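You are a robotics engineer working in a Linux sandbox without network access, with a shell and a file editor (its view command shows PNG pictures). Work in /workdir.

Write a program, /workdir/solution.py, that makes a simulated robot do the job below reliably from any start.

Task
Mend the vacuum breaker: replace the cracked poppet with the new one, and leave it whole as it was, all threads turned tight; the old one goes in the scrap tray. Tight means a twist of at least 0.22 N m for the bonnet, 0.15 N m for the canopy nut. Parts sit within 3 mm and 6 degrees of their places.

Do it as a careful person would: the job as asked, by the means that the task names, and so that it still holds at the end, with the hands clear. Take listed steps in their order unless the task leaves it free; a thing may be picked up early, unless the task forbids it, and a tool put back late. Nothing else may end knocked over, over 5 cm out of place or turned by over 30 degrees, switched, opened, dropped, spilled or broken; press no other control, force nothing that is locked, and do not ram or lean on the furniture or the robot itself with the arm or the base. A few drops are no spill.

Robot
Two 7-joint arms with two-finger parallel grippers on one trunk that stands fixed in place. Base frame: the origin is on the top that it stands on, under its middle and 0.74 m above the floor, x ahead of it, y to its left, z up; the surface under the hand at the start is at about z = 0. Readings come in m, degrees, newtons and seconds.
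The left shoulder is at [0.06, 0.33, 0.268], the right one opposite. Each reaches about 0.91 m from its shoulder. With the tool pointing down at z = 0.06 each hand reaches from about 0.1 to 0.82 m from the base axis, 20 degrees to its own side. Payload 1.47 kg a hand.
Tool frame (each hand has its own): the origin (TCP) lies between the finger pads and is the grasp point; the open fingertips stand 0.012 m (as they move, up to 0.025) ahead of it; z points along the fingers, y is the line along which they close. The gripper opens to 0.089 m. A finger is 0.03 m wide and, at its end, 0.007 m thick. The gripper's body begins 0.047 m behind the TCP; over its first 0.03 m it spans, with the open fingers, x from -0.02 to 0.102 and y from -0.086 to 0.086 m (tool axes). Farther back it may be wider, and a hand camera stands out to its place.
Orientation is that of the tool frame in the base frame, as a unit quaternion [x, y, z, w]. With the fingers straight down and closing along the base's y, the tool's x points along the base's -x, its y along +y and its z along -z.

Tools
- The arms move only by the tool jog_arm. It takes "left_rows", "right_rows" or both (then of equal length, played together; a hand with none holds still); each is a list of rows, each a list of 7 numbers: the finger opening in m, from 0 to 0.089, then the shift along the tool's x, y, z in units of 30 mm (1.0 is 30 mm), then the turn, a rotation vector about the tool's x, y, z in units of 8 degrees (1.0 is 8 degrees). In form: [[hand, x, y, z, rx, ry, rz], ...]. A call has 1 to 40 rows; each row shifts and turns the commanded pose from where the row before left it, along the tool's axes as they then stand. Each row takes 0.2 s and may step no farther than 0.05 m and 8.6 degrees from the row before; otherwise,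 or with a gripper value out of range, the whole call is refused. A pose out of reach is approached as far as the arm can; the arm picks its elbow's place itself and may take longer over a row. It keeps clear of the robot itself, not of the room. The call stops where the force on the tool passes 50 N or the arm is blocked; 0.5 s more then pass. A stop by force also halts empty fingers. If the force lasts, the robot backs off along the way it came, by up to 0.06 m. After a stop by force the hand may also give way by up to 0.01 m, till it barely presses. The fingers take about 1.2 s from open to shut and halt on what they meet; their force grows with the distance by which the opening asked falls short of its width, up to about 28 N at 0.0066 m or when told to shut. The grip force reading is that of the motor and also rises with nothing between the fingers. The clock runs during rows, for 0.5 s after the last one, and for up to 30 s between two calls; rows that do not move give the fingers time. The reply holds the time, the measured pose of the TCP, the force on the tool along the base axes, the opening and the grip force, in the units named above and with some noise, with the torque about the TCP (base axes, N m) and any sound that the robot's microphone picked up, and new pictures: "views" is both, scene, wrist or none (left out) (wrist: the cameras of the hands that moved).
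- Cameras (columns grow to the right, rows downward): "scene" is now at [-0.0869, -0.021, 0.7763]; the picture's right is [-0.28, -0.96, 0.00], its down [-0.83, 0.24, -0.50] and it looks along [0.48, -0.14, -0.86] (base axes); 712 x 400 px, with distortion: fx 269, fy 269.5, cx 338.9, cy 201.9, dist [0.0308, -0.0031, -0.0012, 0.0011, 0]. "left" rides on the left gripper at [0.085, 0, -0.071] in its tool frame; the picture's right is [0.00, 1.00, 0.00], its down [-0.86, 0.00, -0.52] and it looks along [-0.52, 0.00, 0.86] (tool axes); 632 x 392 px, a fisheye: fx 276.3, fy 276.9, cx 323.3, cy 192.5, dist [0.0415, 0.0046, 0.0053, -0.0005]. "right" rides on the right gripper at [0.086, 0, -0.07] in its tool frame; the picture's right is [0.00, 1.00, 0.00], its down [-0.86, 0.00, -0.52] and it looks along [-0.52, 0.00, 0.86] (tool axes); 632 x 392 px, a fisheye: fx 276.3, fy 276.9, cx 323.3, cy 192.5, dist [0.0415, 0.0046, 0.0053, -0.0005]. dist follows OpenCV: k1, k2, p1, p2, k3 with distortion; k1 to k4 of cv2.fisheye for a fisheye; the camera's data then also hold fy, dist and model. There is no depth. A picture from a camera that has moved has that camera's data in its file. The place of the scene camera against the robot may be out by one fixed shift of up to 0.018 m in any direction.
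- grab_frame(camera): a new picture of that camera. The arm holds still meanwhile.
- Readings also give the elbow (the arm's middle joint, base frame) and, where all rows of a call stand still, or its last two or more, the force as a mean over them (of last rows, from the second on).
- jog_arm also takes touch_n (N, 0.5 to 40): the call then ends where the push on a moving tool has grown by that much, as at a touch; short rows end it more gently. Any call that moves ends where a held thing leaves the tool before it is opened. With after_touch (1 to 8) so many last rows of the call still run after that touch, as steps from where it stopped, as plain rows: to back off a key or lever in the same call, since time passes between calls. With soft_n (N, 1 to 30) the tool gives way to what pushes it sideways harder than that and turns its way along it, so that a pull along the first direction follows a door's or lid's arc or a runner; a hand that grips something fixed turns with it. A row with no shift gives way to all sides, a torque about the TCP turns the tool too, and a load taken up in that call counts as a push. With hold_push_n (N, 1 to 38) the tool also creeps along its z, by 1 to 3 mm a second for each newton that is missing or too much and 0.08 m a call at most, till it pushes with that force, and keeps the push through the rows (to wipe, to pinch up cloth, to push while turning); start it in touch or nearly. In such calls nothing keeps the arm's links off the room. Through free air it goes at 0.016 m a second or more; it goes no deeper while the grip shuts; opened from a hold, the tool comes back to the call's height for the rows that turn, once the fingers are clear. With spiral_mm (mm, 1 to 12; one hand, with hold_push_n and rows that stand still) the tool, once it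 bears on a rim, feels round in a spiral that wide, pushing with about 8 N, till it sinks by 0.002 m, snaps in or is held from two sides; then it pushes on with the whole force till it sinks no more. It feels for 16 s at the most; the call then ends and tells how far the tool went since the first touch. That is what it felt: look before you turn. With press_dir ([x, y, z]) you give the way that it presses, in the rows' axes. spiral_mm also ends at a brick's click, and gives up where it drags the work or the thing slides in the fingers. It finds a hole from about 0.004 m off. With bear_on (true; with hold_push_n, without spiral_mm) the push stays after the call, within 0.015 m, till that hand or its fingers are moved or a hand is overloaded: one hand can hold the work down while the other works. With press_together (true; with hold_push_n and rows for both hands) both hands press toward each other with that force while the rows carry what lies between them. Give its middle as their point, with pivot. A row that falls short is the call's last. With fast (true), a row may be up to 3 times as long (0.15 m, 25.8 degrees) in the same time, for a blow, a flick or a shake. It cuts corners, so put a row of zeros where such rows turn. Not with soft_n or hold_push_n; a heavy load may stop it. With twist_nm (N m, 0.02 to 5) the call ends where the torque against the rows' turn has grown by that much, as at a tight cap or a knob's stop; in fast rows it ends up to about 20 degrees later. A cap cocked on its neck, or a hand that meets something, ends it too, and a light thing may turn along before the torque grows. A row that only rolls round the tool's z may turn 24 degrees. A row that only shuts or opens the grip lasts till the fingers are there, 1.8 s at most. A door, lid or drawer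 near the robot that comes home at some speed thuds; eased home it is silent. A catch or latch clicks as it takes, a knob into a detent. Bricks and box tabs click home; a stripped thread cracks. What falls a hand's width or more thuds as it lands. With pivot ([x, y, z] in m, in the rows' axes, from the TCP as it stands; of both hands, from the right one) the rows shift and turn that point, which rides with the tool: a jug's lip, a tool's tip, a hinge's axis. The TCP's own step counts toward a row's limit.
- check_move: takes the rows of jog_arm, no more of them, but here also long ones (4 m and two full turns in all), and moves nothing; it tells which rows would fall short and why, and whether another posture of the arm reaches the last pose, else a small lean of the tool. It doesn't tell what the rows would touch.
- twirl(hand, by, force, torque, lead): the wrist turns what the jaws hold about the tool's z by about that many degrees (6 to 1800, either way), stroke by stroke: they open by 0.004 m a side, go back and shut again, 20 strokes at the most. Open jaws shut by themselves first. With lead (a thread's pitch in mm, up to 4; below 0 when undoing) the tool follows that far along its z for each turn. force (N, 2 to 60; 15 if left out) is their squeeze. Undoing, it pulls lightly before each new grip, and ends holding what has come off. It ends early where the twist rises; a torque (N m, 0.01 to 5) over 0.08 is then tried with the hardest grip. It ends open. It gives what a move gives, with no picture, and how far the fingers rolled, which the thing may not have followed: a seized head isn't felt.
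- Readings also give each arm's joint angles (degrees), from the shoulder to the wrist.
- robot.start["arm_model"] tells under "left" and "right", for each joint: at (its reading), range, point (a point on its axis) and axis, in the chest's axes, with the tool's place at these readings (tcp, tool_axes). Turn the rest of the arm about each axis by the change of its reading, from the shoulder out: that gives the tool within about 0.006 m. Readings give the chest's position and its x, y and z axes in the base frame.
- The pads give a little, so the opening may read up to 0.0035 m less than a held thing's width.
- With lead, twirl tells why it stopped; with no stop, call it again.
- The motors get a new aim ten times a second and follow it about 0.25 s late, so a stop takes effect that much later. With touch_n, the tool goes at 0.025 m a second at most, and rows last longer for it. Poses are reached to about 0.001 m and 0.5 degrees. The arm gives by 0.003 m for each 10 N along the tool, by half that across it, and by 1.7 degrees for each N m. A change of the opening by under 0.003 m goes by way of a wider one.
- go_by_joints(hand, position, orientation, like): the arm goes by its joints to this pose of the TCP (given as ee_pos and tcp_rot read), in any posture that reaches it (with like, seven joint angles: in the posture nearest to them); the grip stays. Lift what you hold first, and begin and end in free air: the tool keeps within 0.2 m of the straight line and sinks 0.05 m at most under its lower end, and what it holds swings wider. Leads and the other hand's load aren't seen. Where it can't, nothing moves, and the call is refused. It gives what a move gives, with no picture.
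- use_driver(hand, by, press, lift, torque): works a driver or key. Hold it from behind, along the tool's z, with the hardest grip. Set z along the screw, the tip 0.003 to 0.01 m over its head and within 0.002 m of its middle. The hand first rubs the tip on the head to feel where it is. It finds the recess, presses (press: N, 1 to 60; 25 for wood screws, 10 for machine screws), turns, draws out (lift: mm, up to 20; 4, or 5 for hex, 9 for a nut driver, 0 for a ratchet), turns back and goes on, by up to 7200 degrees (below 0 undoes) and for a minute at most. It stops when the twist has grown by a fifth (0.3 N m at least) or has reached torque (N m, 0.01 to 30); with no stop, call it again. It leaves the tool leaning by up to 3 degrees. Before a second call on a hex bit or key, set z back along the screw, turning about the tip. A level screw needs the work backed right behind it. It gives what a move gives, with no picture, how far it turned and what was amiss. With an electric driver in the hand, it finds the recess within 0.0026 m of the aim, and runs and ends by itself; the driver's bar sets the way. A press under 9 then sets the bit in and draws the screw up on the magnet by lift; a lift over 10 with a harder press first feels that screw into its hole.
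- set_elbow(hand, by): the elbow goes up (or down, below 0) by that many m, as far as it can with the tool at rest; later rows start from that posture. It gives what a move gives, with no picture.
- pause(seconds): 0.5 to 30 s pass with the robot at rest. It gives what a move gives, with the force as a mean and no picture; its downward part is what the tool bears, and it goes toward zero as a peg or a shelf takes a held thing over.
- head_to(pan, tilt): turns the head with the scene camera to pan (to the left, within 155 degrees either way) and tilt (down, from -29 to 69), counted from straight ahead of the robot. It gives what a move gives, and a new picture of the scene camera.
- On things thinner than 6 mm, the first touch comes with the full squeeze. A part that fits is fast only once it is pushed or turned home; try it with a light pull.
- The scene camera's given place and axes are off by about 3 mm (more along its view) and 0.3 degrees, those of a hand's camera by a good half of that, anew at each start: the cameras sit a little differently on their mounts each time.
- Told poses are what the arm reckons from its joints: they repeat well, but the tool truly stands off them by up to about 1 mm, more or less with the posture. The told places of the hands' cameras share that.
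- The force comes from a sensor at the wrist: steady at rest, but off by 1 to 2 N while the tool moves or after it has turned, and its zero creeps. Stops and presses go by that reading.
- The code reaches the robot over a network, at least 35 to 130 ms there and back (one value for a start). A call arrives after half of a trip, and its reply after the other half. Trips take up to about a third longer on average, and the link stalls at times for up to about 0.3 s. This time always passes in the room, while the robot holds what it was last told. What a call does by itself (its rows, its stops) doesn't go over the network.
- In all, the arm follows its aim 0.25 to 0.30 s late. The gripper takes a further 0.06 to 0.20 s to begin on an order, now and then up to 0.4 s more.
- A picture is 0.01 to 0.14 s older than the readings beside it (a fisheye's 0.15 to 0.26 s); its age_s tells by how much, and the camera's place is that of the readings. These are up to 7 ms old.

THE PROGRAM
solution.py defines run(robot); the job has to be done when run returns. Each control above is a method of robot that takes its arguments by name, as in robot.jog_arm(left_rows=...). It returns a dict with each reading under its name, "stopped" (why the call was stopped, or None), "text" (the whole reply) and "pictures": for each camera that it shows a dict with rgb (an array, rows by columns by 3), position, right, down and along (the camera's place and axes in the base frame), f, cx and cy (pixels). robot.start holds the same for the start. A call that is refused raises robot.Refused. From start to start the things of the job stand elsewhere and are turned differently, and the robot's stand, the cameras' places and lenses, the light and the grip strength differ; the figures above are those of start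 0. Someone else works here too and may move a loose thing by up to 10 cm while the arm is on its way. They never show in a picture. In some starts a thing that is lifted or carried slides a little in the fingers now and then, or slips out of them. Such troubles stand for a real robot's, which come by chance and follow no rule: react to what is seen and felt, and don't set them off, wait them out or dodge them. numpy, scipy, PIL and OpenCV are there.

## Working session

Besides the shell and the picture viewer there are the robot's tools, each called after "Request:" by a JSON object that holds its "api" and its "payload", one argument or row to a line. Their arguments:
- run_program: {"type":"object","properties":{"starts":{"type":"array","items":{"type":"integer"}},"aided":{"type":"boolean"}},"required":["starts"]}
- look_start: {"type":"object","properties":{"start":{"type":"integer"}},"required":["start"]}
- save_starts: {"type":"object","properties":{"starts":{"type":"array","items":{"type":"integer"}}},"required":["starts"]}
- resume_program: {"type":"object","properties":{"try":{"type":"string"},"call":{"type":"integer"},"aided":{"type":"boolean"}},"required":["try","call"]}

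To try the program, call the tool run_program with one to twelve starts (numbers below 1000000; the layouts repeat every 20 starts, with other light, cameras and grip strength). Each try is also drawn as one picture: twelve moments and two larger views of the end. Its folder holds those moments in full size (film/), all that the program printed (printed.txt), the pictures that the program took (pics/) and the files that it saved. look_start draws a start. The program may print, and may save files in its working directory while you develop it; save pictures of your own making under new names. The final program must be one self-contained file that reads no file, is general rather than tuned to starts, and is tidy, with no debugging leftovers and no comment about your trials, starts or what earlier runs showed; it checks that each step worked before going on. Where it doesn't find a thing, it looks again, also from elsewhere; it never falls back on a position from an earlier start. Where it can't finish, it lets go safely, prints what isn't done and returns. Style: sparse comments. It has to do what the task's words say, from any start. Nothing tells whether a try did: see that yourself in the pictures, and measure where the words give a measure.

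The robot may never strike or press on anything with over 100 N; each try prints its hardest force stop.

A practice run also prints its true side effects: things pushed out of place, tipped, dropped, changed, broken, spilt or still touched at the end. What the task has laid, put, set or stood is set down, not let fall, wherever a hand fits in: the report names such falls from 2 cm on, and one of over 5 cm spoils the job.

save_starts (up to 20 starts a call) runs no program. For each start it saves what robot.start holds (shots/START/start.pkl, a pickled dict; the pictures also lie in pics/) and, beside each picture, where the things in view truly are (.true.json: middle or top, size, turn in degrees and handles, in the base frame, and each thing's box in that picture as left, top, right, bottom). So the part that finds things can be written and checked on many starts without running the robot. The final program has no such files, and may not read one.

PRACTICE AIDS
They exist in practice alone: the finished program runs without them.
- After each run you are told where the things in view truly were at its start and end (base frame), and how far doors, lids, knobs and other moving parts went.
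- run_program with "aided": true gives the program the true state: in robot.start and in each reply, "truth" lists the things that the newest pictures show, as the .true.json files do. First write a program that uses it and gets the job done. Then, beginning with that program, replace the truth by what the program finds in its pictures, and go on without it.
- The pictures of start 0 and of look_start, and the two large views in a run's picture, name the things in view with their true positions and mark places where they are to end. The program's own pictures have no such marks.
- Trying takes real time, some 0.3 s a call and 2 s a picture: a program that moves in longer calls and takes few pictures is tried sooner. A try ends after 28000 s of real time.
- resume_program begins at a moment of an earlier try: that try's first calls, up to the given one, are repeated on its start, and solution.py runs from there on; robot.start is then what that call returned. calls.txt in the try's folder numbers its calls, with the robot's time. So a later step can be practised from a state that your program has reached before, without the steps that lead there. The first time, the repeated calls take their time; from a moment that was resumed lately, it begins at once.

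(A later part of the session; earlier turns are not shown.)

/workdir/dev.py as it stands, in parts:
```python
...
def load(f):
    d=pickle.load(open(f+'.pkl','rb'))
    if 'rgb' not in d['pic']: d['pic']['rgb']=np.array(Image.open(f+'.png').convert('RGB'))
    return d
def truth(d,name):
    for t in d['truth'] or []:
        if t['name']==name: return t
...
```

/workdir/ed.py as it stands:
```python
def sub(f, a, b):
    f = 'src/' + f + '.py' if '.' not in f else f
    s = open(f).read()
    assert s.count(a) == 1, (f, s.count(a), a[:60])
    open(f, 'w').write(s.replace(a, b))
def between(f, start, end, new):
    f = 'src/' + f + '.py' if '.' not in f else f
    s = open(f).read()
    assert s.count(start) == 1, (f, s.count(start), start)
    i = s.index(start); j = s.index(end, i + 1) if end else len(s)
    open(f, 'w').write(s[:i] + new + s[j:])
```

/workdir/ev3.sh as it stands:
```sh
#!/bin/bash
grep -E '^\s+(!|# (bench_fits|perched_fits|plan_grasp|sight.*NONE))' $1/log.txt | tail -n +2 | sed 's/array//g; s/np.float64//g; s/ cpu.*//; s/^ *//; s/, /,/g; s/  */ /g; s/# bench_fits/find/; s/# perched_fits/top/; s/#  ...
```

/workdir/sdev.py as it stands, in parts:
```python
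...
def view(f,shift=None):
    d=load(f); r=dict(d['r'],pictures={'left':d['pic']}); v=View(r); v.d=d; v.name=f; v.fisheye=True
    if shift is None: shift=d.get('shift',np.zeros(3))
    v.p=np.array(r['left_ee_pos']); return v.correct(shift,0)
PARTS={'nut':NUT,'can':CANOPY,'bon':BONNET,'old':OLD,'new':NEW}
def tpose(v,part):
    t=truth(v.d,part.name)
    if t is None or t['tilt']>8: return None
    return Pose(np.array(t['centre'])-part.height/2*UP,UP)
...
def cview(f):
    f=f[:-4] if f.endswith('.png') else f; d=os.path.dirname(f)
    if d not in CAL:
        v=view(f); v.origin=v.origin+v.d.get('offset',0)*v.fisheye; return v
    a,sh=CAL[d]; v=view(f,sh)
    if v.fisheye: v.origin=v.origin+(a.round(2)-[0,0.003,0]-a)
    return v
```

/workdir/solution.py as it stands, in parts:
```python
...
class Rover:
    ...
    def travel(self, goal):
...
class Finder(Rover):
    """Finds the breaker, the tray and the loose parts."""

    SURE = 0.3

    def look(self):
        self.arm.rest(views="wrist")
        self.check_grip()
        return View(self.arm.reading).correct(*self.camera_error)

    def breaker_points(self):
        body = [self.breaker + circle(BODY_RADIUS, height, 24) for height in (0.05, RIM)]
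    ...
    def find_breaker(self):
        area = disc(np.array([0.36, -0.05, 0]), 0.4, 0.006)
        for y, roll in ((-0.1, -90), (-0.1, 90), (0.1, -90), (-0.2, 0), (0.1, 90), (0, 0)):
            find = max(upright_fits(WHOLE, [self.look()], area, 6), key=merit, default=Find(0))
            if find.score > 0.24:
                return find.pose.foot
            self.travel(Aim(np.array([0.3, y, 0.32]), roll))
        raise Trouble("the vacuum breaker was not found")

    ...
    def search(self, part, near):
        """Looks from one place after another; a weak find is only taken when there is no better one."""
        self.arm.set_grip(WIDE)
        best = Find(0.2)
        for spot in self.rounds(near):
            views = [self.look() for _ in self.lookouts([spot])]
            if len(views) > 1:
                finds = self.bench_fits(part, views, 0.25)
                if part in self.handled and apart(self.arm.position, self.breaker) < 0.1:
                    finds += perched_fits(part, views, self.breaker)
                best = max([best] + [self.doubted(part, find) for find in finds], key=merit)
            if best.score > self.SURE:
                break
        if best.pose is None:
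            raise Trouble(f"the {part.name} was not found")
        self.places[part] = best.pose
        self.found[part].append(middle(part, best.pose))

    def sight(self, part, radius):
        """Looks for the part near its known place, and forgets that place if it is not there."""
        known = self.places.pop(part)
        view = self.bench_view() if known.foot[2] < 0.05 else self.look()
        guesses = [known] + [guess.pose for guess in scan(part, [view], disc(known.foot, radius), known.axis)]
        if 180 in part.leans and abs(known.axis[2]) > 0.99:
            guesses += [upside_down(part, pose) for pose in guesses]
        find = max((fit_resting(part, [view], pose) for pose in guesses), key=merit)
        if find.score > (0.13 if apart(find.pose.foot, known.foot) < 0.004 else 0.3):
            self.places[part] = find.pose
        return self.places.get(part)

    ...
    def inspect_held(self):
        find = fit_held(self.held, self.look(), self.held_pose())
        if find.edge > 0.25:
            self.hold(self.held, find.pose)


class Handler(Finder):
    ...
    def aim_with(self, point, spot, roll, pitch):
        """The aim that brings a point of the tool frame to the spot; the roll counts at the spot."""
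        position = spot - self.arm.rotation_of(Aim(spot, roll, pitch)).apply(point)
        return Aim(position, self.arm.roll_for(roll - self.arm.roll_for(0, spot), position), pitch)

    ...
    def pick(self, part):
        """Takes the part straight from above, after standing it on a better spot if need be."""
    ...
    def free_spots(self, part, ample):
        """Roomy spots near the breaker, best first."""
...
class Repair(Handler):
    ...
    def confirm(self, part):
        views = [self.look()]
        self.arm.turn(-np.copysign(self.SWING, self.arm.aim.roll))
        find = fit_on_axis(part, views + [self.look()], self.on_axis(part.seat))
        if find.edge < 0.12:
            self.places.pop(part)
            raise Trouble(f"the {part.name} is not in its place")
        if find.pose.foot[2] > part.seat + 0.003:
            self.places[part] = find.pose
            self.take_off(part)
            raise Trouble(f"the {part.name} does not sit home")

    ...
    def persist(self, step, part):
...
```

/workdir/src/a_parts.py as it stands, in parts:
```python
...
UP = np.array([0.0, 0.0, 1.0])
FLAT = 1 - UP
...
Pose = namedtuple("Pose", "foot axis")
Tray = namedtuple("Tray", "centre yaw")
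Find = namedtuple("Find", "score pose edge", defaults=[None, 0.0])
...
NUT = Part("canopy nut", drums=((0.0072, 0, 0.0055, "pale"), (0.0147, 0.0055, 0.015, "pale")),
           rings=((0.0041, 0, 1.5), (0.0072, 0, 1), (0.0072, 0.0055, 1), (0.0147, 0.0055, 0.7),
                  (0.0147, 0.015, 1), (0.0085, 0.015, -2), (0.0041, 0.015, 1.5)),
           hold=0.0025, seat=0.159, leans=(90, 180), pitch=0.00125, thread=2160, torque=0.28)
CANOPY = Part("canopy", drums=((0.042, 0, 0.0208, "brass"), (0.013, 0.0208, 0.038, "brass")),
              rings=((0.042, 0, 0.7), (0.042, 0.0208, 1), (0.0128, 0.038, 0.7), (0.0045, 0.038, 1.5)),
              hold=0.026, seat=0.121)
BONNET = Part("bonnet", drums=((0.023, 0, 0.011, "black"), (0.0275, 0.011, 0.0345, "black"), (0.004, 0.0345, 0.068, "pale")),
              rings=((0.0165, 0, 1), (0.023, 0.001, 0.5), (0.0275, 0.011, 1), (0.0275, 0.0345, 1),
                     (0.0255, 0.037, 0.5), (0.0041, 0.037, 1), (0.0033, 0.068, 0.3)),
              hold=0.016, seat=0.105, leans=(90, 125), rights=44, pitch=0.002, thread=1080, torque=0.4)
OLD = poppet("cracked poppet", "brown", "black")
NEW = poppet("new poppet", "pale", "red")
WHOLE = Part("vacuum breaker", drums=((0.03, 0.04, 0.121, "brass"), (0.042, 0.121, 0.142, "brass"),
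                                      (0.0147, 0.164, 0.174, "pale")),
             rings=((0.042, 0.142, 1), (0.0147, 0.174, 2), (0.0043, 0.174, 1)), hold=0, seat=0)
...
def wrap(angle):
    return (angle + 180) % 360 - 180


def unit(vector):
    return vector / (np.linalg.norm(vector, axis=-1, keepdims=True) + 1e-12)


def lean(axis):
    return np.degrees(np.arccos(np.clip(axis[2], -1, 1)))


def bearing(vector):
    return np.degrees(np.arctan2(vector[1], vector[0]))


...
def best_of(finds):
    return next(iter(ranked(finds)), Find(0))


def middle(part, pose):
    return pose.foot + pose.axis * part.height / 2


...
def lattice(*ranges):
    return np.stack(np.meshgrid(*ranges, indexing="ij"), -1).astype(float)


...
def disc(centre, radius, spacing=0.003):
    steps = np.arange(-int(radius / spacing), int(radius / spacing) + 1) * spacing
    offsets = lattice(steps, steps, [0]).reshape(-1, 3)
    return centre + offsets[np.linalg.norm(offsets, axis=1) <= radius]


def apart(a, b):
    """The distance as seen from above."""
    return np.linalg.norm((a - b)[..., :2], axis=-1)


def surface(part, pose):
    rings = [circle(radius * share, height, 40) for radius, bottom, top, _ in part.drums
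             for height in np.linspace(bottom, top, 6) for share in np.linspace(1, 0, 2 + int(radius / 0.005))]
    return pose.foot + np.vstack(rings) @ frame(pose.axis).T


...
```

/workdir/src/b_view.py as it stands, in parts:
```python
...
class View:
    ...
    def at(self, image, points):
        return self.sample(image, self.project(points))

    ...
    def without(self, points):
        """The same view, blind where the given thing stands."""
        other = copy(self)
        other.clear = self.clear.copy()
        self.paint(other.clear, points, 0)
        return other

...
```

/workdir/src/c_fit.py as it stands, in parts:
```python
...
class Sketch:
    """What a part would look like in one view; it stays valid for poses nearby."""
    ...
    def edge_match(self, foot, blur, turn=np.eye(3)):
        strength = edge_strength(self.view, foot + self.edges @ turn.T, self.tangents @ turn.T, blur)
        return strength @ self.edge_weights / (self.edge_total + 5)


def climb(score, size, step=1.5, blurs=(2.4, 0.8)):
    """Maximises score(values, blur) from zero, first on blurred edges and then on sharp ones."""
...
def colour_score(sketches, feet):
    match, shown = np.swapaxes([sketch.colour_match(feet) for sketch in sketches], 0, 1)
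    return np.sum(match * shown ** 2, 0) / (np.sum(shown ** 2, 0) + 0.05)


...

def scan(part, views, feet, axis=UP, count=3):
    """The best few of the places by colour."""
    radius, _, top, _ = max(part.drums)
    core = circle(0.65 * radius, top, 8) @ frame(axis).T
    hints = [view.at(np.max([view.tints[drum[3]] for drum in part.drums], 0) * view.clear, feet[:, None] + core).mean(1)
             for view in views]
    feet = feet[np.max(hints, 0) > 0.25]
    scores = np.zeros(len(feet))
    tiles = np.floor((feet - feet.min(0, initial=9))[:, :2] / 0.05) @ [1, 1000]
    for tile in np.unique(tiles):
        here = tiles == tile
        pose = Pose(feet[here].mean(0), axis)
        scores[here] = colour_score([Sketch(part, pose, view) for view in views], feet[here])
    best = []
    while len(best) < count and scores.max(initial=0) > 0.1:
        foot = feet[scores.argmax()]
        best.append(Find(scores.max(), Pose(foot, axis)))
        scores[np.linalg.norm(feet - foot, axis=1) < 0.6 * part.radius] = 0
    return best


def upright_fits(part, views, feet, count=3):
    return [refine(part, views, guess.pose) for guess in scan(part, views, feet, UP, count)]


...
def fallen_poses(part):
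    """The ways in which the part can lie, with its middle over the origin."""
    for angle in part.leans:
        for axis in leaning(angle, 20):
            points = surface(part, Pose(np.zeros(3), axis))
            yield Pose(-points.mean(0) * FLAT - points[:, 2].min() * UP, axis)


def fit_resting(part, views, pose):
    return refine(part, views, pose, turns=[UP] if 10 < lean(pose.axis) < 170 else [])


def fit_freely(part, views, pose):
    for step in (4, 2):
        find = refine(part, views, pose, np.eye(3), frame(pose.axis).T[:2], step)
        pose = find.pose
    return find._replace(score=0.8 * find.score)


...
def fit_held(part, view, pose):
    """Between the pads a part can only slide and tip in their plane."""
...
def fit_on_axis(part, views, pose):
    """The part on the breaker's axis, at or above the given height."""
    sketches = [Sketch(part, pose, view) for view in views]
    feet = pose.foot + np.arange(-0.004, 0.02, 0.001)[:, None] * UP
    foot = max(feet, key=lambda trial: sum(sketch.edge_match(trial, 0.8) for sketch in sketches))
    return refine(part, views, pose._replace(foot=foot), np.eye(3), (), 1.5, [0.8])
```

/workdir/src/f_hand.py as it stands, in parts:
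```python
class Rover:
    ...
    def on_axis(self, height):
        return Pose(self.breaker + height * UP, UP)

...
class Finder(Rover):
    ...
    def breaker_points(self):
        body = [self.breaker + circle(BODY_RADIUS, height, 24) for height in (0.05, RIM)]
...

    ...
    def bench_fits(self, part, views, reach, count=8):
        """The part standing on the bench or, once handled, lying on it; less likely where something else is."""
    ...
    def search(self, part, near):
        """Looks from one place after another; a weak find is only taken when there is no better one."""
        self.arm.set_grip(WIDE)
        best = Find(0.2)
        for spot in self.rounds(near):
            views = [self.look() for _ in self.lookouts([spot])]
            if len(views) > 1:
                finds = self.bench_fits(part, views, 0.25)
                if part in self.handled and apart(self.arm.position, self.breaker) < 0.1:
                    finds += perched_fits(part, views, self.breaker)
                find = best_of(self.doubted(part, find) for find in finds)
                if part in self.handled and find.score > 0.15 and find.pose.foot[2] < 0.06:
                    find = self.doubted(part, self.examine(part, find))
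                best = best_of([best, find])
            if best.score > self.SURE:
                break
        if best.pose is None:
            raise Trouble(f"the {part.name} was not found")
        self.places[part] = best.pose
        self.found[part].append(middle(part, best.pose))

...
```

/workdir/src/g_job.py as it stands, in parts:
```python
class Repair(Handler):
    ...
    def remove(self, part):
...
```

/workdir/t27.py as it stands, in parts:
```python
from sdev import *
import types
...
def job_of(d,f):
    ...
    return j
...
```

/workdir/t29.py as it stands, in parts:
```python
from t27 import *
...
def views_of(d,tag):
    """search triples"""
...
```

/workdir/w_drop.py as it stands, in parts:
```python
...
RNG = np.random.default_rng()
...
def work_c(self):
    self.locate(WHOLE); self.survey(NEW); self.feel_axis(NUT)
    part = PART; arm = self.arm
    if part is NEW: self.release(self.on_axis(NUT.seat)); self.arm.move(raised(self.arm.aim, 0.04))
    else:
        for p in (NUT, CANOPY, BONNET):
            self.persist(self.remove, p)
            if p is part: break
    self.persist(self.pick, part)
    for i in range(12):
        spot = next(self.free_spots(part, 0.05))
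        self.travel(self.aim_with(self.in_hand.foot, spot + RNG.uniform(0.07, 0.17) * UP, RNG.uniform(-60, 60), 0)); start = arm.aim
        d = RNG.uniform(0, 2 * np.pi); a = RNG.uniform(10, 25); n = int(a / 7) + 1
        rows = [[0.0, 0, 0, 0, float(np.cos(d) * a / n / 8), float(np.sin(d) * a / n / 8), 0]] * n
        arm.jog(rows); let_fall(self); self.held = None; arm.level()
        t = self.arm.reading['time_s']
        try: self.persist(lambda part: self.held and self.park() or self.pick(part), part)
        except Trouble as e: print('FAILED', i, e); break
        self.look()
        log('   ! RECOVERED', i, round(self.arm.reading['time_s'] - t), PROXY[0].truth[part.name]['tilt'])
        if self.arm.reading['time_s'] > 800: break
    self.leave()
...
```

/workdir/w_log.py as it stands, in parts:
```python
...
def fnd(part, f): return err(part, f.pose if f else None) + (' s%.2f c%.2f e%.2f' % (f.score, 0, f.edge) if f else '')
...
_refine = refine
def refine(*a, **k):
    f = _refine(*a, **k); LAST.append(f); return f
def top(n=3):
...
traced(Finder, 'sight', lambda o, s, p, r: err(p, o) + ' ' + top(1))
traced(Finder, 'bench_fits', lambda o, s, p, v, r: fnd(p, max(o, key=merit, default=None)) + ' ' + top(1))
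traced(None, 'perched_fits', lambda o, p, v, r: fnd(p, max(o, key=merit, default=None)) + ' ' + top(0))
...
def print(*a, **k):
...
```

View /workdir/m.png

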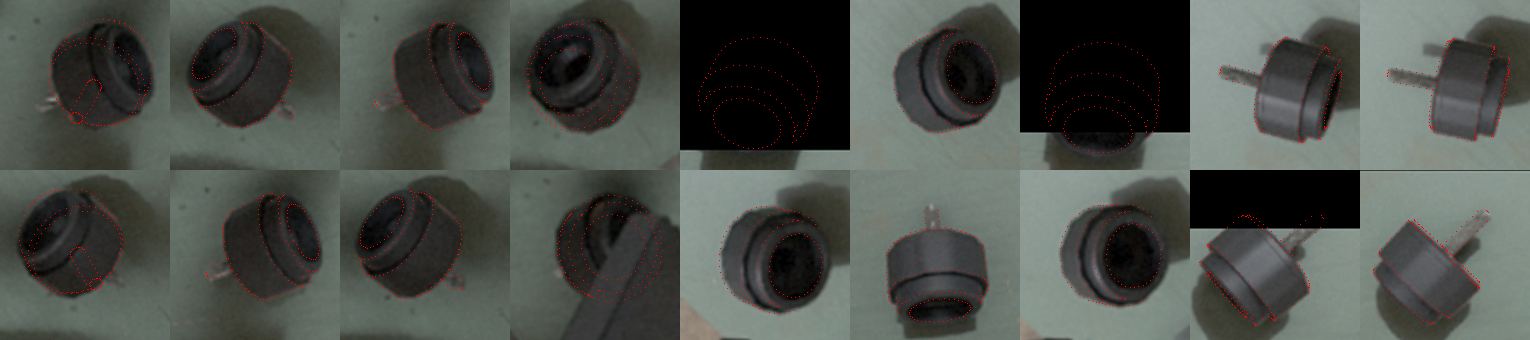

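```bash
cd /workdir && cat > t31.py <<'E'
from t29 import *
d='027_start39'; cases=[]
for vs in views_of(d,'bon'):
    t=[truth(v.d,'bonnet') for v in vs]; t=[x for x in t if x]
    if not t: continue
    c=np.array(t[0]['centre'])
    ps=[Pose(c*FLAT,UP)] if t[0]['tilt']<5 else [Pose(p.foot+(c-middle(BONNET,p))*FLAT,p.axis) for p in fallen_poses(BONNET) if abs(lean(p.axis)-t[0]['tilt'])<5]
    f=best_of(fit_resting(BONNET,vs,p) for p in ps); g=fit_freely(BONNET,vs,f.pose)
    print(t[0]['tilt'],round(f.edge,2),round(g.edge,2),((middle(BONNET,g.pose)-c)*1e3).round(1),round(lean(g.pose.axis)))
    cases.append(([v.name for v in vs],tuple(f.pose)))
pickle.dump(cases,open('bon_cases.pkl','wb'))
# unrolled side views
ims=[]
for names,pose in cases[7:9]:
    pose=Pose(*pose)
    for n in names:
        v=cview(n); e=unit(v.origin-middle(BONNET,pose))
        if abs(e@pose.axis)>0.35: continue
        side=unit(np.cross(e,pose.axis)); g=lattice(np.arange(72,-6,-0.2),np.arange(-32,32,0.2))/1000
        im=v.at(v.rgb,pose.foot+g[...,:1]*pose.axis+g[...,1:]*side); im=(255*(im/255)**0.6).astype(np.uint8)
        for h in range(0,71,5): im[int((72-h)*5),:8+8*(h%10==0)]=255; im[int((72-h)*5),156:164]=255
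        for r in range(-30,31,5): im[-10:,int((r+32)*5)]=255
        ims.append(im)
Image.fromarray(np.hstack(ims)).save('m.png')
E
python3 t31.py
```

```text
90 0.38 0.55 [-0.  -0.2 -0.2] 89
90 0.34 0.56 [-0.3 -0.3  0. ] 89
90 0.34 0.56 [-0.9 -0.4 -0.9] 89
90 0.37 0.6 [ 1.3 -1.7 -5.8] 95
126 0.6 0.7 [ 0.6 -1.7 -0.4] 129
125 0.59 0.67 [-0.1  0.4  0.5] 124
126 0.45 0.69 [ 1.2 -0.1 -1. ] 129
90 0.44 0.59 [ 0.2 -0.5 -1.2] 91
90 0.39 0.58 [-0.1 -0.6 -0.4] 89
0 0.58 0.58 [-0.4  0.2 -0.6] 1
```

View /workdir/m.png

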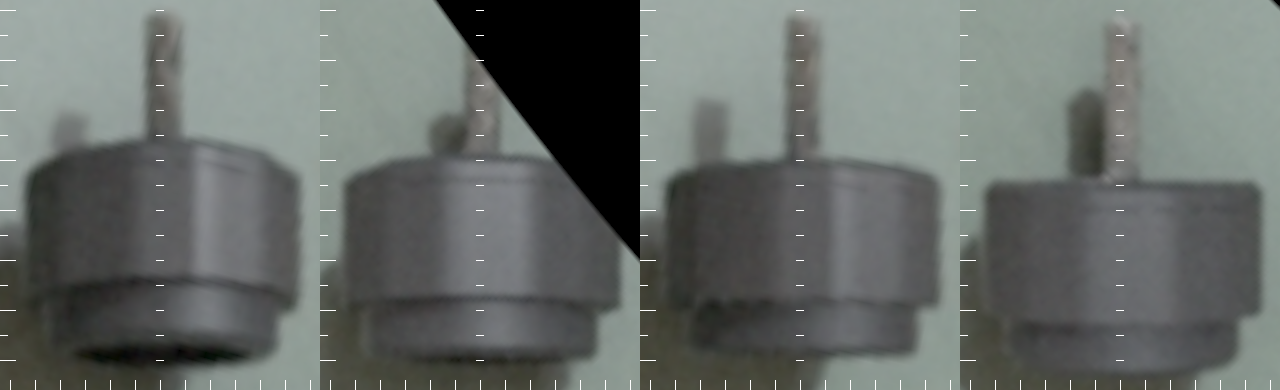

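```bash
cd /workdir && cat > t32.py <<'E'
from t29 import *
cases=[([cview(n) for n in names],Pose(*p)) for names,p in pickle.load(open('bon_cases.pkl','rb'))]
for vs,p in cases:
    f=fit_resting(BONNET,vs,p); f2=fit_resting(BONNET,vs,f.pose); g=fit_freely(BONNET,vs,f.pose)
    h=refine(BONNET,vs,f.pose,np.eye(3),[UP])
    print(round(f.edge,2),round(f2.edge,2),round(h.edge,2),round(g.edge,2),((f.pose.foot-p.foot)*1e3).round(1),round(wrap(bearing(f.pose.axis)-bearing(p.axis)),1),((g.pose.foot-p.foot)*1e3).round(1), round(f.score/f.edge-0.15,2))
E
python3 t32.py
```

```text
0.56 0.56 0.56 0.56 [-0.  -0.2  0. ] 0.2 [ 0.1 -0.2 -0. ] 0.89
0.57 0.57 0.57 0.57 [-0.2  0.1  0. ] 0.2 [ 0.2  0.  -0.3] 0.89
0.55 0.56 0.55 0.53 [0.3 0.2 0. ] 0.3 [ 0.3  0.1 -0.7] 0.89
0.61 0.6 0.57 0.61 [-0.  -0.3  0. ] 0.6 [-0.  -0.1 -0.5] 0.82
0.7 0.7 0.69 0.69 [ 0.1 -0.5  0. ] -0.9 [ 1.  -0.4  2.1] 0.8
0.68 0.68 0.67 0.67 [0.1 0.1 0. ] 0.3 [-0.1  0.1 -0.8] 0.83
0.69 0.69 0.69 0.7 [ 0.  -0.2  0. ] 0.6 [-0.6 -0.1  0.7] 0.81
0.59 0.58 0.59 0.6 [ 0.2 -0.1  0. ] 0.7 [-1.3  0.7 -1.8] 0.87
0.58 0.57 0.57 0.58 [-0.2 -0.   0. ] 0.6 [-0.6 -0.1 -0.8] 0.87
0.59 0.59 0.59 0.59 [ 0. -0.  0.] 0.0 [ 0.2  0.1 -0.7] 0.77
```

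```bash
cd /workdir && python3 - <<'E'
from ed import *
between('c_fit','def refine(','def scan(','''def edge_score(sketches, foot, blur=0.8, turn=np.eye(3)):
    return np.average([sketch.edge_match(foot, blur, turn) for sketch in sketches],
                      weights=[sketch.edge_total for sketch in sketches])


def refine(part, views, pose, shifts=np.eye(3)[:2], turns=(), step=2.0, blurs=(2.4, 0.8)):
    """Fits the part's edges, letting it shift along and turn about the given directions."""
    moves = np.array([[*shift / 1000, 0, 0, 0] for shift in shifts] + [[0, 0, 0, *turn / 30] for turn in turns])
    sketches = [Sketch(part, pose, view) for view in views]

    def placed(values):
        move = values @ moves
        turn = cv2.Rodrigues(move[3:])[0]
        return middle(part, pose) + move[:3] - turn @ pose.axis * part.height / 2, turn

    def score(values, blur):
        foot, turn = placed(values)
        return edge_score(sketches, foot, blur, turn)

    foot, turn = placed(climb(score, len(moves), step, blurs))
    return judge(part, views, Pose(foot, turn @ pose.axis))


def judge(part, views, pose):
    sketches = [Sketch(part, pose, view) for view in views]
    edge = edge_score(sketches, pose.foot)
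    return Find(edge * (colour_score(sketches, pose.foot[None])[0] + 0.15), pose, edge)


''')
sub('c_fit','''    return refine(part, views, pose, turns=[UP] if 10 < lean(pose.axis) < 170 else [])
''','''    if not 10 < lean(pose.axis) < 170:
        return refine(part, views, pose)
    rough = refine(part, views, pose, turns=[UP], blurs=[2.4])
    return refine(part, views, rough.pose, turns=[UP])
''')
sub('c_fit','''    foot = max(feet, key=lambda trial: sum(sketch.edge_match(trial, 0.8) for sketch in sketches))''','''    foot = max(feet, key=lambda trial: edge_score(sketches, trial))''')
E
python3 t30.py | sed 's/np.float64//g'
```

```text
90 [-0.   0.  -0.5] {90: (0.58), 0: (0.38), 125: (0.33)} 17
90 [-0.3 -0.3 -0.5] {90: (0.59), 0: (0.35), 125: (0.32)} 16
90 [-0.6  0.3 -0.5] {90: (0.58), 0: (0.33), 125: (0.32)} 17
90 [-0.1 -0.2 -0.5] {90: (0.59), 125: (0.49), 0: (0.4)} 15
126 [-1.1  0.5 -0.2] {125: (0.67), 90: (0.47), 0: (0.41)} 19
125 [0.5 0.2 0.8] {125: (0.67), 0: (0.44), 90: (0.32)} 20
126 [-0.2  0.5 -0.2] {125: (0.67), 90: (0.45), 0: (0.44)} 19
90 [ 0.3 -0.7 -0.5] {90: (0.6), 0: (0.37), 125: (0.31)} 19
90 [-0.1 -0.6 -0.5] {90: (0.59), 125: (0.26), 0: (0.25)} 19
0 [-0.2  0.3  0. ] {0: (0.54), 125: (0.25), 90: (0.22)} 20
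```

```bash
cd /workdir && grep -n -A3 'values = climb(score, len' backup_014.py | head; ls shots | wc -l; for d in runs/01[4-9]* runs/02*; do echo $d; done | sed 's/_.*//' | uniq -c | tr '\n' ' '; ls runs/020_start24 runs/020_start25 | grep png | sed 's/v[0-9]*_//' | sort | uniq -c; cat dev.py | head -30; wc -l t2[0-6].py; cat t20.py | head -30
```

```text
403:    values = climb(score, len(moves), step, blurs)
404-    foot, turn = placed(values)
405-    pose = Pose(foot, turn @ pose.axis)
406-    colour, edge = colour_score([Sketch(part, pose, view) for view in views], foot[None])[0], score(values, 0.8)
20
     12 runs/014       6 runs/015       4 runs/016       4 runs/017       4 runs/018       6 runs/019      12 runs/020       6 runs/021       6 runs/022       4 runs/023       4 runs/024       4 runs/025      12 runs/026       2 runs/027       1 runs/028       2 bon_confirm.png
      1 bon_insert-inspect_held.png
      3 bon_sight-bench_view.png
      1 bon_spot_is_free-bench_view.png
      2 can_confirm.png
      1 can_insert-inspect_held.png
      3 can_sight-bench_view.png
      1 can_spot_is_free-bench_view.png
      2 film.png
      2 new_confirm.png
      1 new_insert-inspect_held.png
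      2 new_sight-bench_view.png
      2 nut_confirm.png
      1 nut_insert-inspect_held.png
      3 nut_sight-bench_view.png
      1 nut_spot_is_free-bench_view.png
      2 old_sight-bench_view.png
      3 old_tray_stayed-bench_view.png
     14 x_survey-circle_breaker.png
      2 x_survey-find_breaker.png
      3 x_survey.png
import pickle,numpy as np,cv2
from PIL import Image
np.set_printoptions(precision=4,suppress=True,linewidth=170)
def load(f):
    d=pickle.load(open(f+'.pkl','rb'))
    if 'rgb' not in d['pic']: d['pic']['rgb']=np.array(Image.open(f+'.png').convert('RGB'))
    return d
def truth(d,name):
    for t in d['truth'] or []:
        if t['name']==name: return t
def grid(ims,cols,out='m.png',sc=1):
    h=max(i.shape[0] for i in ims); w=max(i.shape[1] for i in ims)
    W=np.zeros((h*((len(ims)+cols-1)//cols),w*cols,3),np.uint8)
    for k,i in enumerate(ims):
        if i.ndim==2: i=np.dstack([i]*3)
        W[k//cols*h:k//cols*h+i.shape[0],k%cols*w:k%cols*w+i.shape[1]]=i
    if sc!=1: W=cv2.resize(W,None,fx=sc,fy=sc,interpolation=cv2.INTER_AREA)
    Image.fromarray(W).save(out)
  17 t20.py
   9 t21.py
  28 t22.py
  10 t23.py
  16 t24.py
  34 t25.py
  18 t26.py
 132 total
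from sdev import *
vs=[cview(f) for f in sorted(glob.glob('runs/014_start18/v*search.png'))[:3]]
b=Bench(); cells=b.cells[b.around(vs[0].p,0.25)]
t=time.time()
g=[x for r in fallen_poses(NEW) for x in scan(NEW,vs,cells+r.foot,r.axis,4)]
print(time.time()-t); g.sort(key=lambda x:-x[0])
for s,p in g[:6]:
    f=fit_resting(NEW,vs,p); print(round(s,2),p.foot.round(3),p.axis.round(2),'->',round(f.score,2),f.pose.foot.round(4),f.pose.axis.round(2))
f=max((fit_resting(NEW,vs,p) for s,p in g[:6]),key=merit); f2=fit_free(NEW,vs,f.pose); print(f,f2,lean(f2.pose.axis),f.pose.foot+f.pose.axis*0.029)
ims=[]
for draw in (0,1):
  for v in vs:
    im,pr=crop(v,f.pose.foot+f.pose.axis*0.02,0.05,330)
    if draw:
        for q in pr(f.pose.foot+Sketch(NEW,f.pose,v).edges): cv2.circle(im,tuple(int(round(x)) for x in q),1,(0,255,255),-1)
    ims.append(im)
Image.fromarray(np.vstack([np.hstack(ims[:3]),np.hstack(ims[3:])])).save('m.png')
```

```bash
cd /workdir && cat > t33.py <<'E'
from t27 import *
import sys
def pc(x): return np.percentile(x,[0,5,50,95,100]).round(2).tolist()+[len(x)]
def fs(d,pat): return sorted(glob.glob(f'{d}/v*{pat}.png'),key=lambda f:int(re.search(r'/v(\d+)_',f)[1]))
DIRS=sorted(glob.glob('runs/014_*')+glob.glob('runs/020_*')+glob.glob('runs/027_*')); DIRS.remove('runs/020_start24')
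def tp(v,part):
    t=truth(v.d,part.name); return t and np.array(t['centre'])
what=sys.argv[1] if __name__=='__main__' else ''
if 'b' in what:
    T,F=[],[]
    for d in DIRS:
        v=cview(fs(d,'find_breaker')[0]); c=tp(v,NUT)
        if c is None: continue
        f=upright_fits(WHOLE,[v],disc(np.array([0.36,-0.05,0]),0.4,0.006),6)
        T.append(best_of(g for g in f if apart(g.pose.foot,c)<0.012).score); F.append(best_of(g for g in f if apart(g.pose.foot,c)>0.04).score)
    print('breaker',pc(T),pc(F))
    T,F=[],[]
    for d in DIRS:
        last=fs(d,'spot_is_free-bench_view')[0]; j=job_of(d[5:],last); L=cview(last); j.bench.heights*=0; j.places={p:j.on_axis(p.seat) for p in (BONNET,CANOPY,NUT)}
        vs=[view(f[:-4],L.d['shift']) for f in fs(d,'circle_breaker')[:4]+fs(d,'_survey')]
        t=[truth(v.d,'scrap tray') for v in vs]; t=[x for x in t if x][0]; j.tray=Tray(np.array(t['centre'])*FLAT,t['yaw'])
        c=[tp(v,NEW) for v in vs]; c=[x for x in c if x is not None]
        if not c: continue
        f=j.bench_fits(NEW,vs,0.7)
        T.append(best_of(g for g in f if apart(g.pose.foot,c[0])<0.012).score); F.append(best_of(g for g in f if apart(g.pose.foot,c[0])>0.04).score)
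    print('survey',pc(T),pc(F))
    for k,part in PARTS.items():
        T,F,E,E2=[],[],[],[]
        prev={'bon':'new','can':'bon','nut':'can'}.get(k)
        for d in DIRS:
            vs=[cview(f) for f in fs(d,k+'_confirm')[-2:]]
            if len(vs)<2: continue
            p=Pose(vs[0].d['breaker']+part.seat*UP,UP); f=fit_on_axis(part,vs,p); T.append(f.edge); E.append((f.pose.foot[2]-part.seat)*1e3)
            if prev: f=fit_on_axis(part,[cview(f) for f in fs(d,prev+'_confirm')[-2:]],p); F.append(f.edge); E2.append(f.score)
        if T: print('confirm',k,pc(T),'dz',pc(E),'absent',F and pc(F),F and pc(E2))
if 's' in what:
    rng=np.random.default_rng(0)
    for k,part in PARTS.items():
        T,F,G,E=[],[],[],[]
        for d in DIRS:
            for n in fs(d,k+'_sight-bench_view'):
                v=cview(n); p=tpose(v,part)
                if p is None or p.foot[2]>0.01: continue
                p.foot[2]=0.004*(k=='old'); j=job_of(d[5:],n); v=v.without(j.breaker_points())
                q=Pose(p.foot+[0.002,-0.001,0],UP); f=fit_resting(part,[v],q); T.append(f.score); E.append(apart(f.pose.foot,p.foot)*1e3)
                if v.p[2]<0.09: continue
                w=v.without(surface(part,p)); w.tints={t:m*w.clear for t,m in w.tints.items()}
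                G.append(best_of(upright_fits(part,[w],disc(p.foot,0.12))).score)
                a=rng.uniform(0,6.3); F.append(fit_resting(part,[v],Pose(p.foot+(2*part.radius+0.02)*np.array([np.cos(a),np.sin(a),0]),UP)).score)
        print('sight',k,'true',pc(T),'err',pc(E),'\n    elsewhere',pc(G),'empty',pc(F))
E
(python3 t33.py b > o1.txt 2>&1 &  python3 t33.py s > o2.txt 2>&1; wait); cat o1.txt o2.txt
```

```text
breaker [0.45, 0.49, 0.59, 0.65, 0.65, 25] [0.11, 0.13, 0.16, 0.18, 0.18, 25]
survey [0.52, 0.54, 0.66, 0.72, 0.75, 25] [0.18, 0.18, 0.21, 0.31, 0.33, 25]
confirm nut [0.5, 0.52, 0.6, 0.64, 0.64, 24] dz [-0.17, -0.15, 0.28, 0.68, 0.96, 24] absent [0.25, 0.26, 0.28, 0.31, 0.32, 24] [0.07, 0.08, 0.08, 0.1, 0.11, 24]
confirm can [0.51, 0.52, 0.54, 0.56, 0.57, 24] dz [-0.55, -0.51, 0.32, 0.77, 1.02, 24] absent [0.17, 0.18, 0.2, 0.23, 0.23, 24] [0.03, 0.03, 0.04, 0.05, 0.05, 24]
confirm bon [0.55, 0.55, 0.59, 0.61, 0.62, 24] dz [-0.73, -0.59, -0.17, 0.3, 0.44, 24] absent [0.17, 0.21, 0.22, 0.26, 0.28, 24] [0.06, 0.08, 0.09, 0.11, 0.12, 24]
confirm new [0.43, 0.43, 0.45, 0.49, 0.49, 24] dz [0.59, 0.75, 1.08, 1.6, 2.24, 24] absent [] []
sight nut true [0.53, 0.56, 0.67, 0.71, 0.72, 81] err [0.02, 0.17, 0.5, 1.03, 1.17, 81] 
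    elsewhere [0.07, 0.08, 0.15, 0.23, 0.26, 53] empty [-0.0, 0.01, 0.02, 0.09, 0.12, 53]
sight can true [0.6, 0.63, 0.67, 0.71, 0.72, 77] err [0.05, 0.19, 0.64, 1.23, 1.41, 77] 
    elsewhere [0.0, 0.0, 0.0, 0.08, 0.09, 51] empty [0.01, 0.01, 0.02, 0.04, 0.05, 51]
sight bon true [0.37, 0.44, 0.55, 0.62, 0.65, 80] err [0.01, 0.17, 0.64, 1.15, 1.56, 80] 
    elsewhere [0.0, 0.06, 0.15, 0.25, 0.33, 54] empty [0.0, 0.01, 0.02, 0.12, 0.15, 54]
sight old true [0.47, 0.55, 0.61, 0.67, 0.7, 61] err [0.02, 0.12, 0.77, 1.68, 2.5, 61] 
    elsewhere [0.0, 0.0, 0.12, 0.15, 0.19, 61] empty [0.01, 0.02, 0.03, 0.05, 0.06, 61]
sight new true [0.0, 0.56, 0.64, 0.72, 0.74, 57] err [0.13, 0.21, 0.6, 1.27, 2.24, 57] 
    elsewhere [0.0, 0.03, 0.18, 0.42, 0.43, 30] empty [0.01, 0.01, 0.02, 0.08, 0.09, 30]
```

```bash
cd /workdir && grep -h 'fit_on_axis' runs/020*/log.txt runs/027*/log.txt | grep new | cut -c18-110 | head -5; cat > t34.py <<'E'
from t33 import *
for k,part in PARTS.items():
    T,E,TH,EH,AH=[],[],[],[],[]
    for d in DIRS:
        vs=[cview(f) for f in fs(d,k+'_confirm')[-2:]]
        if len(vs)<2: continue
        p=Pose(vs[0].d['breaker']+part.seat*UP,UP); f=fit_on_axis(part,vs,p); T.append(f.score)
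        for n in fs(d,k+'_insert-inspect_held'):
            v=cview(n); h=Pose(*v.d['held'][1]); q=Pose(v.p+v.tool@h.foot,v.tool@h.axis); f=fit_held(part,v,q); TH.append(f.edge); c=tp(v,part)
            if c is not None: EH.append((middle(part,f.pose)-c)@v.tool*1e3); AH.append(lean(f.pose.axis)-truth(v.d,part.name)['tilt'])
    if T: print(k,'confirm',pc(T),'\n   held',pc(TH),'x',pc(np.array(EH)[:,0]),'z',pc(np.array(EH)[:,2]),'lean',pc(AH))
F=[]
for d in sorted(glob.glob('runs/02[0-7]*')+glob.glob('runs/01[4-9]*')):
    vs=[]
    for n in fs(d,'_search')+fs(d,'-search'):
        if '_old_' not in n and '_new_' not in n: continue
        v=cview(n); pl=v.d['places']
        if apart(v.p,v.d['breaker'])<0.02 and 'bonnet' in pl and pl['bonnet'][0][2]<0.05: vs.append(v)
    if len(vs)>1:
        f=fit_on_axis(NEW,vs[:2],Pose(vs[0].d['breaker']+NEW.seat*UP,UP)); print(d,round(f.score,2),round(f.edge,2),tp(vs[0],OLD))
E
python3 t34.py x
```

```text
new poppet mid [ 0.4201 -0.1733  0.1055] lean 0 err [0.1 0.7 1.5] tilt 0 s0.20 c0.31 e0.43 cp
new poppet mid [ 0.3705 -0.0742  0.1054] lean 0 err [-0.5 -0.2  1.4] tilt 0 s0.20 c0.35 e0.40
new poppet mid [ 0.4196 -0.0735  0.1047] lean 0 err [-0.4 -0.5  0.7] tilt 0 s0.22 c0.35 e0.45
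new poppet mid [ 0.3701 -0.0724  0.1049] lean 0 err [1.1 0.6 0.9] tilt 0 s0.21 c0.34 e0.43 cp
new poppet mid [ 0.4205 -0.0736  0.105 ] lean 0 err [-0.5  0.4  1. ] tilt 0 s0.21 c0.35 e0.41
nut confirm [0.29, 0.3, 0.5, 0.59, 0.61, 24] 
   held [0.61, 0.62, 0.65, 0.7, 0.7, 24] x [-1.13, -0.91, -0.35, 0.31, 0.5, 24] z [-0.6, -0.38, 0.1, 0.6, 1.89, 24] lean [-0.95, -0.83, 0.19, 0.26, 0.31, 24]
can confirm [0.43, 0.46, 0.49, 0.53, 0.53, 24] 
   held [0.6, 0.6, 0.63, 0.65, 0.65, 24] x [-1.01, -0.89, -0.28, 0.04, 0.29, 24] z [-0.5, -0.4, -0.1, 0.4, 0.5, 24] lean [0.05, 0.12, 0.23, 0.31, 0.32, 24]
bon confirm [0.48, 0.49, 0.52, 0.54, 0.54, 24] 
   held [0.38, 0.4, 0.45, 0.48, 0.49, 24] x [-0.8, -0.62, -0.07, 0.65, 0.87, 24] z [-0.6, -0.58, 0.04, 0.49, 0.7, 24] lean [0.0, 0.06, 0.22, 0.42, 0.53, 24]
new confirm [0.2, 0.2, 0.22, 0.24, 0.24, 24] 
   held [0.48, 0.53, 0.55, 0.6, 0.63, 24] x [-0.92, -0.83, -0.12, 1.76, 2.21, 24] z [-2.28, -2.15, -0.2, 0.37, 0.5, 24] lean [-0.91, -0.86, 0.16, 0.84, 1.12, 24]
runs/014_start18 0.05 0.31 [ 0.281 -0.026  0.033]
runs/021_start24 0.14 0.62 [ 0.369 -0.073  0.104]
runs/021_start26 0.14 0.61 [ 0.369 -0.073  0.104]
runs/021_start27 0.14 0.6 [ 0.421 -0.173  0.104]
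runs/021_start28 0.13 0.6 [ 0.37  -0.172  0.104]
runs/021_start30 0.13 0.6 [ 0.421 -0.174  0.104]
runs/022_start27 0.14 0.62 [ 0.42  -0.174  0.104]
runs/022_start29 0.13 0.58 [ 0.371 -0.073  0.104]
```

```bash
cd /workdir && python3 - <<'E'
from ed import *
sub('f_hand','SURE = 0.3','SURE, LIKELY, FAINT = 0.45, 0.25, 0.18')
sub('f_hand','if find.score > 0.24:','if find.score > 0.32:')
sub('f_hand','best = Find(0.2)','best = Find(self.LIKELY)')
sub('f_hand','find.score > 0.15 and','find.score > self.FAINT and')
sub('f_hand','(0.13 if apart(find.pose.foot, known.foot) < 0.004 else 0.3)','(self.LIKELY if apart(find.pose.foot, known.foot) < 0.004 else self.SURE)')
sub('f_hand','if find.edge > 0.25:','if find.edge > 0.3:')
sub('g_job','if find.edge < 0.12:','if find.score < 0.14:')
sub('g_job','part.seat + 0.003:','part.seat + 0.0035:')
sub('w_drop.py','''    part = PART; arm = self.arm
''','''    part = PART; arm = self.arm
    if part is None: part = (NUT, BONNET, NEW)[int(open('/workdir/kind.txt').read()) % 3] if False else (NUT, BONNET, NEW)[int(abs(self.robot.start['left_ee_pos'][0]) * 1e4) % 3]
''')
sub('w_drop.py','''        spot = next(self.free_spots(part, 0.05))
        self.travel(self.aim_with(self.in_hand.foot, spot + RNG.uniform(0.07, 0.17) * UP, RNG.uniform(-60, 60), 0)); start = arm.aim
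''','''        def carry(part):
            if not self.held: self.pick(part)
            spot = next(self.free_spots(part, 0.05))
            self.travel(self.aim_with(self.in_hand.foot, spot + RNG.uniform(0.06, 0.12) * UP, RNG.uniform(-60, 60), 0))
        self.persist(carry, part)
''')
sub('w_drop.py','a = RNG.uniform(10, 25)','a = RNG.uniform(20, 32)')
sub('w_drop.py',"part = (NUT, BONNET, NEW)[int(open('/workdir/kind.txt').read()) % 3] if False else ","part = ")
E
(cat src/*.py w_log.py; echo "MODE='c'; PART=NUT"; cat w_drop.py) > solution.py && python3 -c "import solution"
```

```text
(no output)
```

Request:
{"api": "run_program", "payload": {
  "starts": [2,5,9,13],
  "aided": true
}}

```text
start 2: the program ran to its end; ended at 236 s after 123 calls; force stops 0; side effects: none; picture: runs/029_start2/film.png
truly, at the start (base frame, m): new poppet middle [0.206, -0.2, 0.029], turned 27.0 degrees; canopy middle [0.37, -0.073, 0.14], turned -90.0 degrees; canopy nut middle [0.37, -0.073, 0.167], turned -90.0 degrees; scrap top [0.23, -0.023, 0.004], turned -90.0 degrees; faucet handle middle [0.375, 0.092, 0.017], turned -90.0 degrees; leaflet middle [0.572, -0.248, 0.133], turned -86.0 degrees; blue cartridge middle [0.295, 0.092, 0.025], turned -90.0 degrees; red button middle [0.375, 0.167, 0.008], turned -90.0 degrees; spout cap middle [0.45, 0.162, 0.01], turned -90.0 degrees; bonnet nut middle [0.295, 0.167, 0.011], turned -90.0 degrees; handle flange middle [0.215, 0.092, 0.019], turned -90.0 degrees; scrap tray middle [0.23, -0.023, 0.014], turned -90.0 degrees; seat seal middle [0.215, 0.167, 0.005], turned -90.0 degrees
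truly, at the end (base frame, m): new poppet middle [0.169, -0.248, 0.029], turned 17.0 degrees; canopy middle [0.37, -0.073, 0.14], turned -90.0 degrees; bonnet middle [0.37, -0.073, 0.139], turned -90.0 degrees; canopy nut middle [0.255, -0.171, 0.008], turned -69.0 degrees; scrap top [0.23, -0.023, 0.004], turned -90.0 degrees; scrap tray middle [0.23, -0.023, 0.014], turned -90.0 degrees; handle flange middle [0.215, 0.092, 0.019], turned -90.0 degrees; blue cartridge middle [0.295, 0.092, 0.025], turned -90.0 degrees; faucet handle middle [0.375, 0.092, 0.017], turned -90.0 degrees; leaflet middle [0.572, -0.248, 0.133], turned -86.0 degrees; bonnet nut middle [0.295, 0.167, 0.011], turned -90.0 degrees; seat seal middle [0.215, 0.167, 0.005], turned -90.0 degrees; red button middle [0.375, 0.167, 0.008], turned -90.0 degrees; spout cap middle [0.45, 0.162, 0.01], turned -90.0 degrees
                  ~~~~^^^^^^^^^
TypeError: <lambda>() takes 5 positional arguments but 6 were given

start 5: the program ran to its end; ended at 232 s after 123 calls; force stops 0; side effects: none; picture: runs/029_start5/film.png
truly, at the start (base frame, m): new poppet middle [0.157, -0.196, 0.029], turned -112.0 degrees; canopy middle [0.32, -0.073, 0.14], turned -90.0 degrees; bonnet middle [0.32, -0.073, 0.139], turned -90.0 degrees; canopy nut middle [0.32, -0.073, 0.167], turned -90.0 degrees; scrap top [0.169, -0.069, 0.004], turned -179.0 degrees; leaflet middle [0.526, -0.227, 0.133], turned -91.0 degrees; faucet handle middle [0.325, 0.092, 0.017], turned -90.0 degrees; spout cap middle [0.4, 0.162, 0.01], turned -90.0 degrees; red button middle [0.325, 0.167, 0.008], turned -90.0 degrees; blue cartridge middle [0.245, 0.092, 0.025], turned -90.0 degrees
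truly, at the end (base frame, m): new poppet middle [0.157, -0.196, 0.029], turned -112.0 degrees; canopy middle [0.32, -0.073, 0.14], turned -90.0 degrees; bonnet middle [0.32, -0.073, 0.139], turned -90.0 degrees; canopy nut middle [0.302, -0.258, 0.008], turned -176.0 degrees; scrap top [0.169, -0.069, 0.004], turned -179.0 degrees; leaflet middle [0.526, -0.227, 0.133], turned -91.0 degrees; scrap tray middle [0.169, -0.069, 0.014], turned -179.0 degrees; faucet handle middle [0.325, 0.092, 0.017], turned -90.0 degrees; blue cartridge middle [0.245, 0.092, 0.025], turned -90.0 degrees; handle flange middle [0.165, 0.092, 0.019], turned -90.0 degrees; red button middle [0.325, 0.167, 0.008], turned -90.0 degrees; bonnet nut middle [0.245, 0.167, 0.011], turned -90.0 degrees; spout cap middle [0.4, 0.162, 0.01], turned -90.0 degrees
                  ~~~~^^^^^^^^^
TypeError: <lambda>() takes 5 positional arguments but 6 were given

start 9: the program ran to its end; ended at 235 s after 123 calls; force stops 0; side effects: none; picture: runs/029_start9/film.png
truly, at the start (base frame, m): new poppet middle [0.377, 0.017, 0.029], turned 30.0 degrees; canopy middle [0.37, -0.073, 0.14], turned -90.0 degrees; canopy nut middle [0.37, -0.073, 0.167], turned -90.0 degrees; scrap top [0.262, -0.021, 0.004], turned -125.0 degrees; faucet handle middle [0.375, 0.092, 0.017], turned -90.0 degrees; leaflet middle [0.569, -0.261, 0.133], turned -88.0 degrees; blue cartridge middle [0.295, 0.092, 0.025], turned -90.0 degrees; red button middle [0.375, 0.167, 0.008], turned -90.0 degrees
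truly, at the end (base frame, m): new poppet middle [0.377, 0.017, 0.029], turned 30.0 degrees; canopy middle [0.37, -0.073, 0.14], turned -90.0 degrees; canopy nut middle [0.28, -0.169, 0.008], turned -165.0 degrees; scrap top [0.262, -0.021, 0.004], turned -125.0 degrees; scrap tray middle [0.262, -0.021, 0.014], turned -125.0 degrees; blue cartridge middle [0.295, 0.092, 0.025], turned -90.0 degrees; handle flange middle [0.215, 0.092, 0.019], turned -90.0 degrees; faucet handle middle [0.375, 0.092, 0.017], turned -90.0 degrees; leaflet middle [0.569, -0.261, 0.133], turned -88.0 degrees; bonnet nut middle [0.295, 0.167, 0.011], turned -90.0 degrees; seat seal middle [0.215, 0.167, 0.005], turned -90.0 degrees; red button middle [0.375, 0.167, 0.008], turned -90.0 degrees; spout cap middle [0.45, 0.162, 0.01], turned -90.0 degrees
                  ~~~~^^^^^^^^^
TypeError: <lambda>() takes 5 positional arguments but 6 were given

start 13: the program ran to its end; ended at 248 s after 130 calls; force stops 0; side effects: none; picture: runs/029_start13/film.png
truly, at the start (base frame, m): new poppet middle [0.284, -0.131, 0.029], turned -47.0 degrees; canopy middle [0.37, -0.073, 0.14], turned -90.0 degrees; bonnet middle [0.37, -0.073, 0.139], turned -90.0 degrees; canopy nut middle [0.37, -0.073, 0.167], turned -90.0 degrees; scrap top [0.173, -0.125, 0.004], turned -77.0 degrees; faucet handle middle [0.375, 0.092, 0.017], turned -90.0 degrees; leaflet middle [0.538, -0.178, 0.133], turned -87.0 degrees; blue cartridge middle [0.295, 0.092, 0.025], turned -90.0 degrees; red button middle [0.375, 0.167, 0.008], turned -90.0 degrees; spout cap middle [0.45, 0.162, 0.01], turned -90.0 degrees; handle flange middle [0.215, 0.092, 0.019], turned -90.0 degrees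; bonnet nut middle [0.295, 0.167, 0.011], turned -90.0 degrees
truly, at the end (base frame, m): new poppet middle [0.284, -0.131, 0.029], turned -47.0 degrees; canopy middle [0.371, -0.073, 0.14], turned -89.0 degrees; bonnet middle [0.37, -0.073, 0.139], turned -90.0 degrees; canopy nut middle [0.263, 0.003, 0.015], turned -83.0 degrees; scrap top [0.173, -0.125, 0.004], turned -77.0 degrees; blue cartridge middle [0.295, 0.092, 0.025], turned -90.0 degrees; handle flange middle [0.215, 0.092, 0.019], turned -90.0 degrees; faucet handle middle [0.375, 0.092, 0.017], turned -90.0 degrees; scrap tray middle [0.173, -0.125, 0.014], turned -77.0 degrees; bonnet nut middle [0.295, 0.167, 0.011], turned -90.0 degrees; seat seal middle [0.215, 0.167, 0.005], turned -90.0 degrees; red button middle [0.375, 0.167, 0.008], turned -90.0 degrees; spout cap middle [0.45, 0.162, 0.01], turned -90.0 degrees; leaflet middle [0.538, -0.178, 0.133], turned -87.0 degrees; swivel spout middle [0.235, 0.34, 0.053], turned 0.0 degrees; spout rest middle [0.235, 0.377, 0.025], turned -90.0 degrees
                  ~~~~^^^^^^^^^
TypeError: <lambda>() takes 5 positional arguments but 6 were given
```

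```bash
cd /workdir && python3 - <<'E'
from ed import *
sub('w_log.py',"'bench_fits', lambda o, s, p, v, r: fnd(p, max(o, key=merit, default=None)) + ' ' + top(1))","'bench_fits', lambda o, s, p, v, r, c=0: ('close ' if c else '') + fnd(p, max(o, key=merit, default=None)) + ' ' + top(1))")
E
(cat src/*.py w_log.py; echo "MODE='c'; PART=NUT"; cat w_drop.py) > solution.py && python3 -c "import solution"
```

```text
(no output)
```

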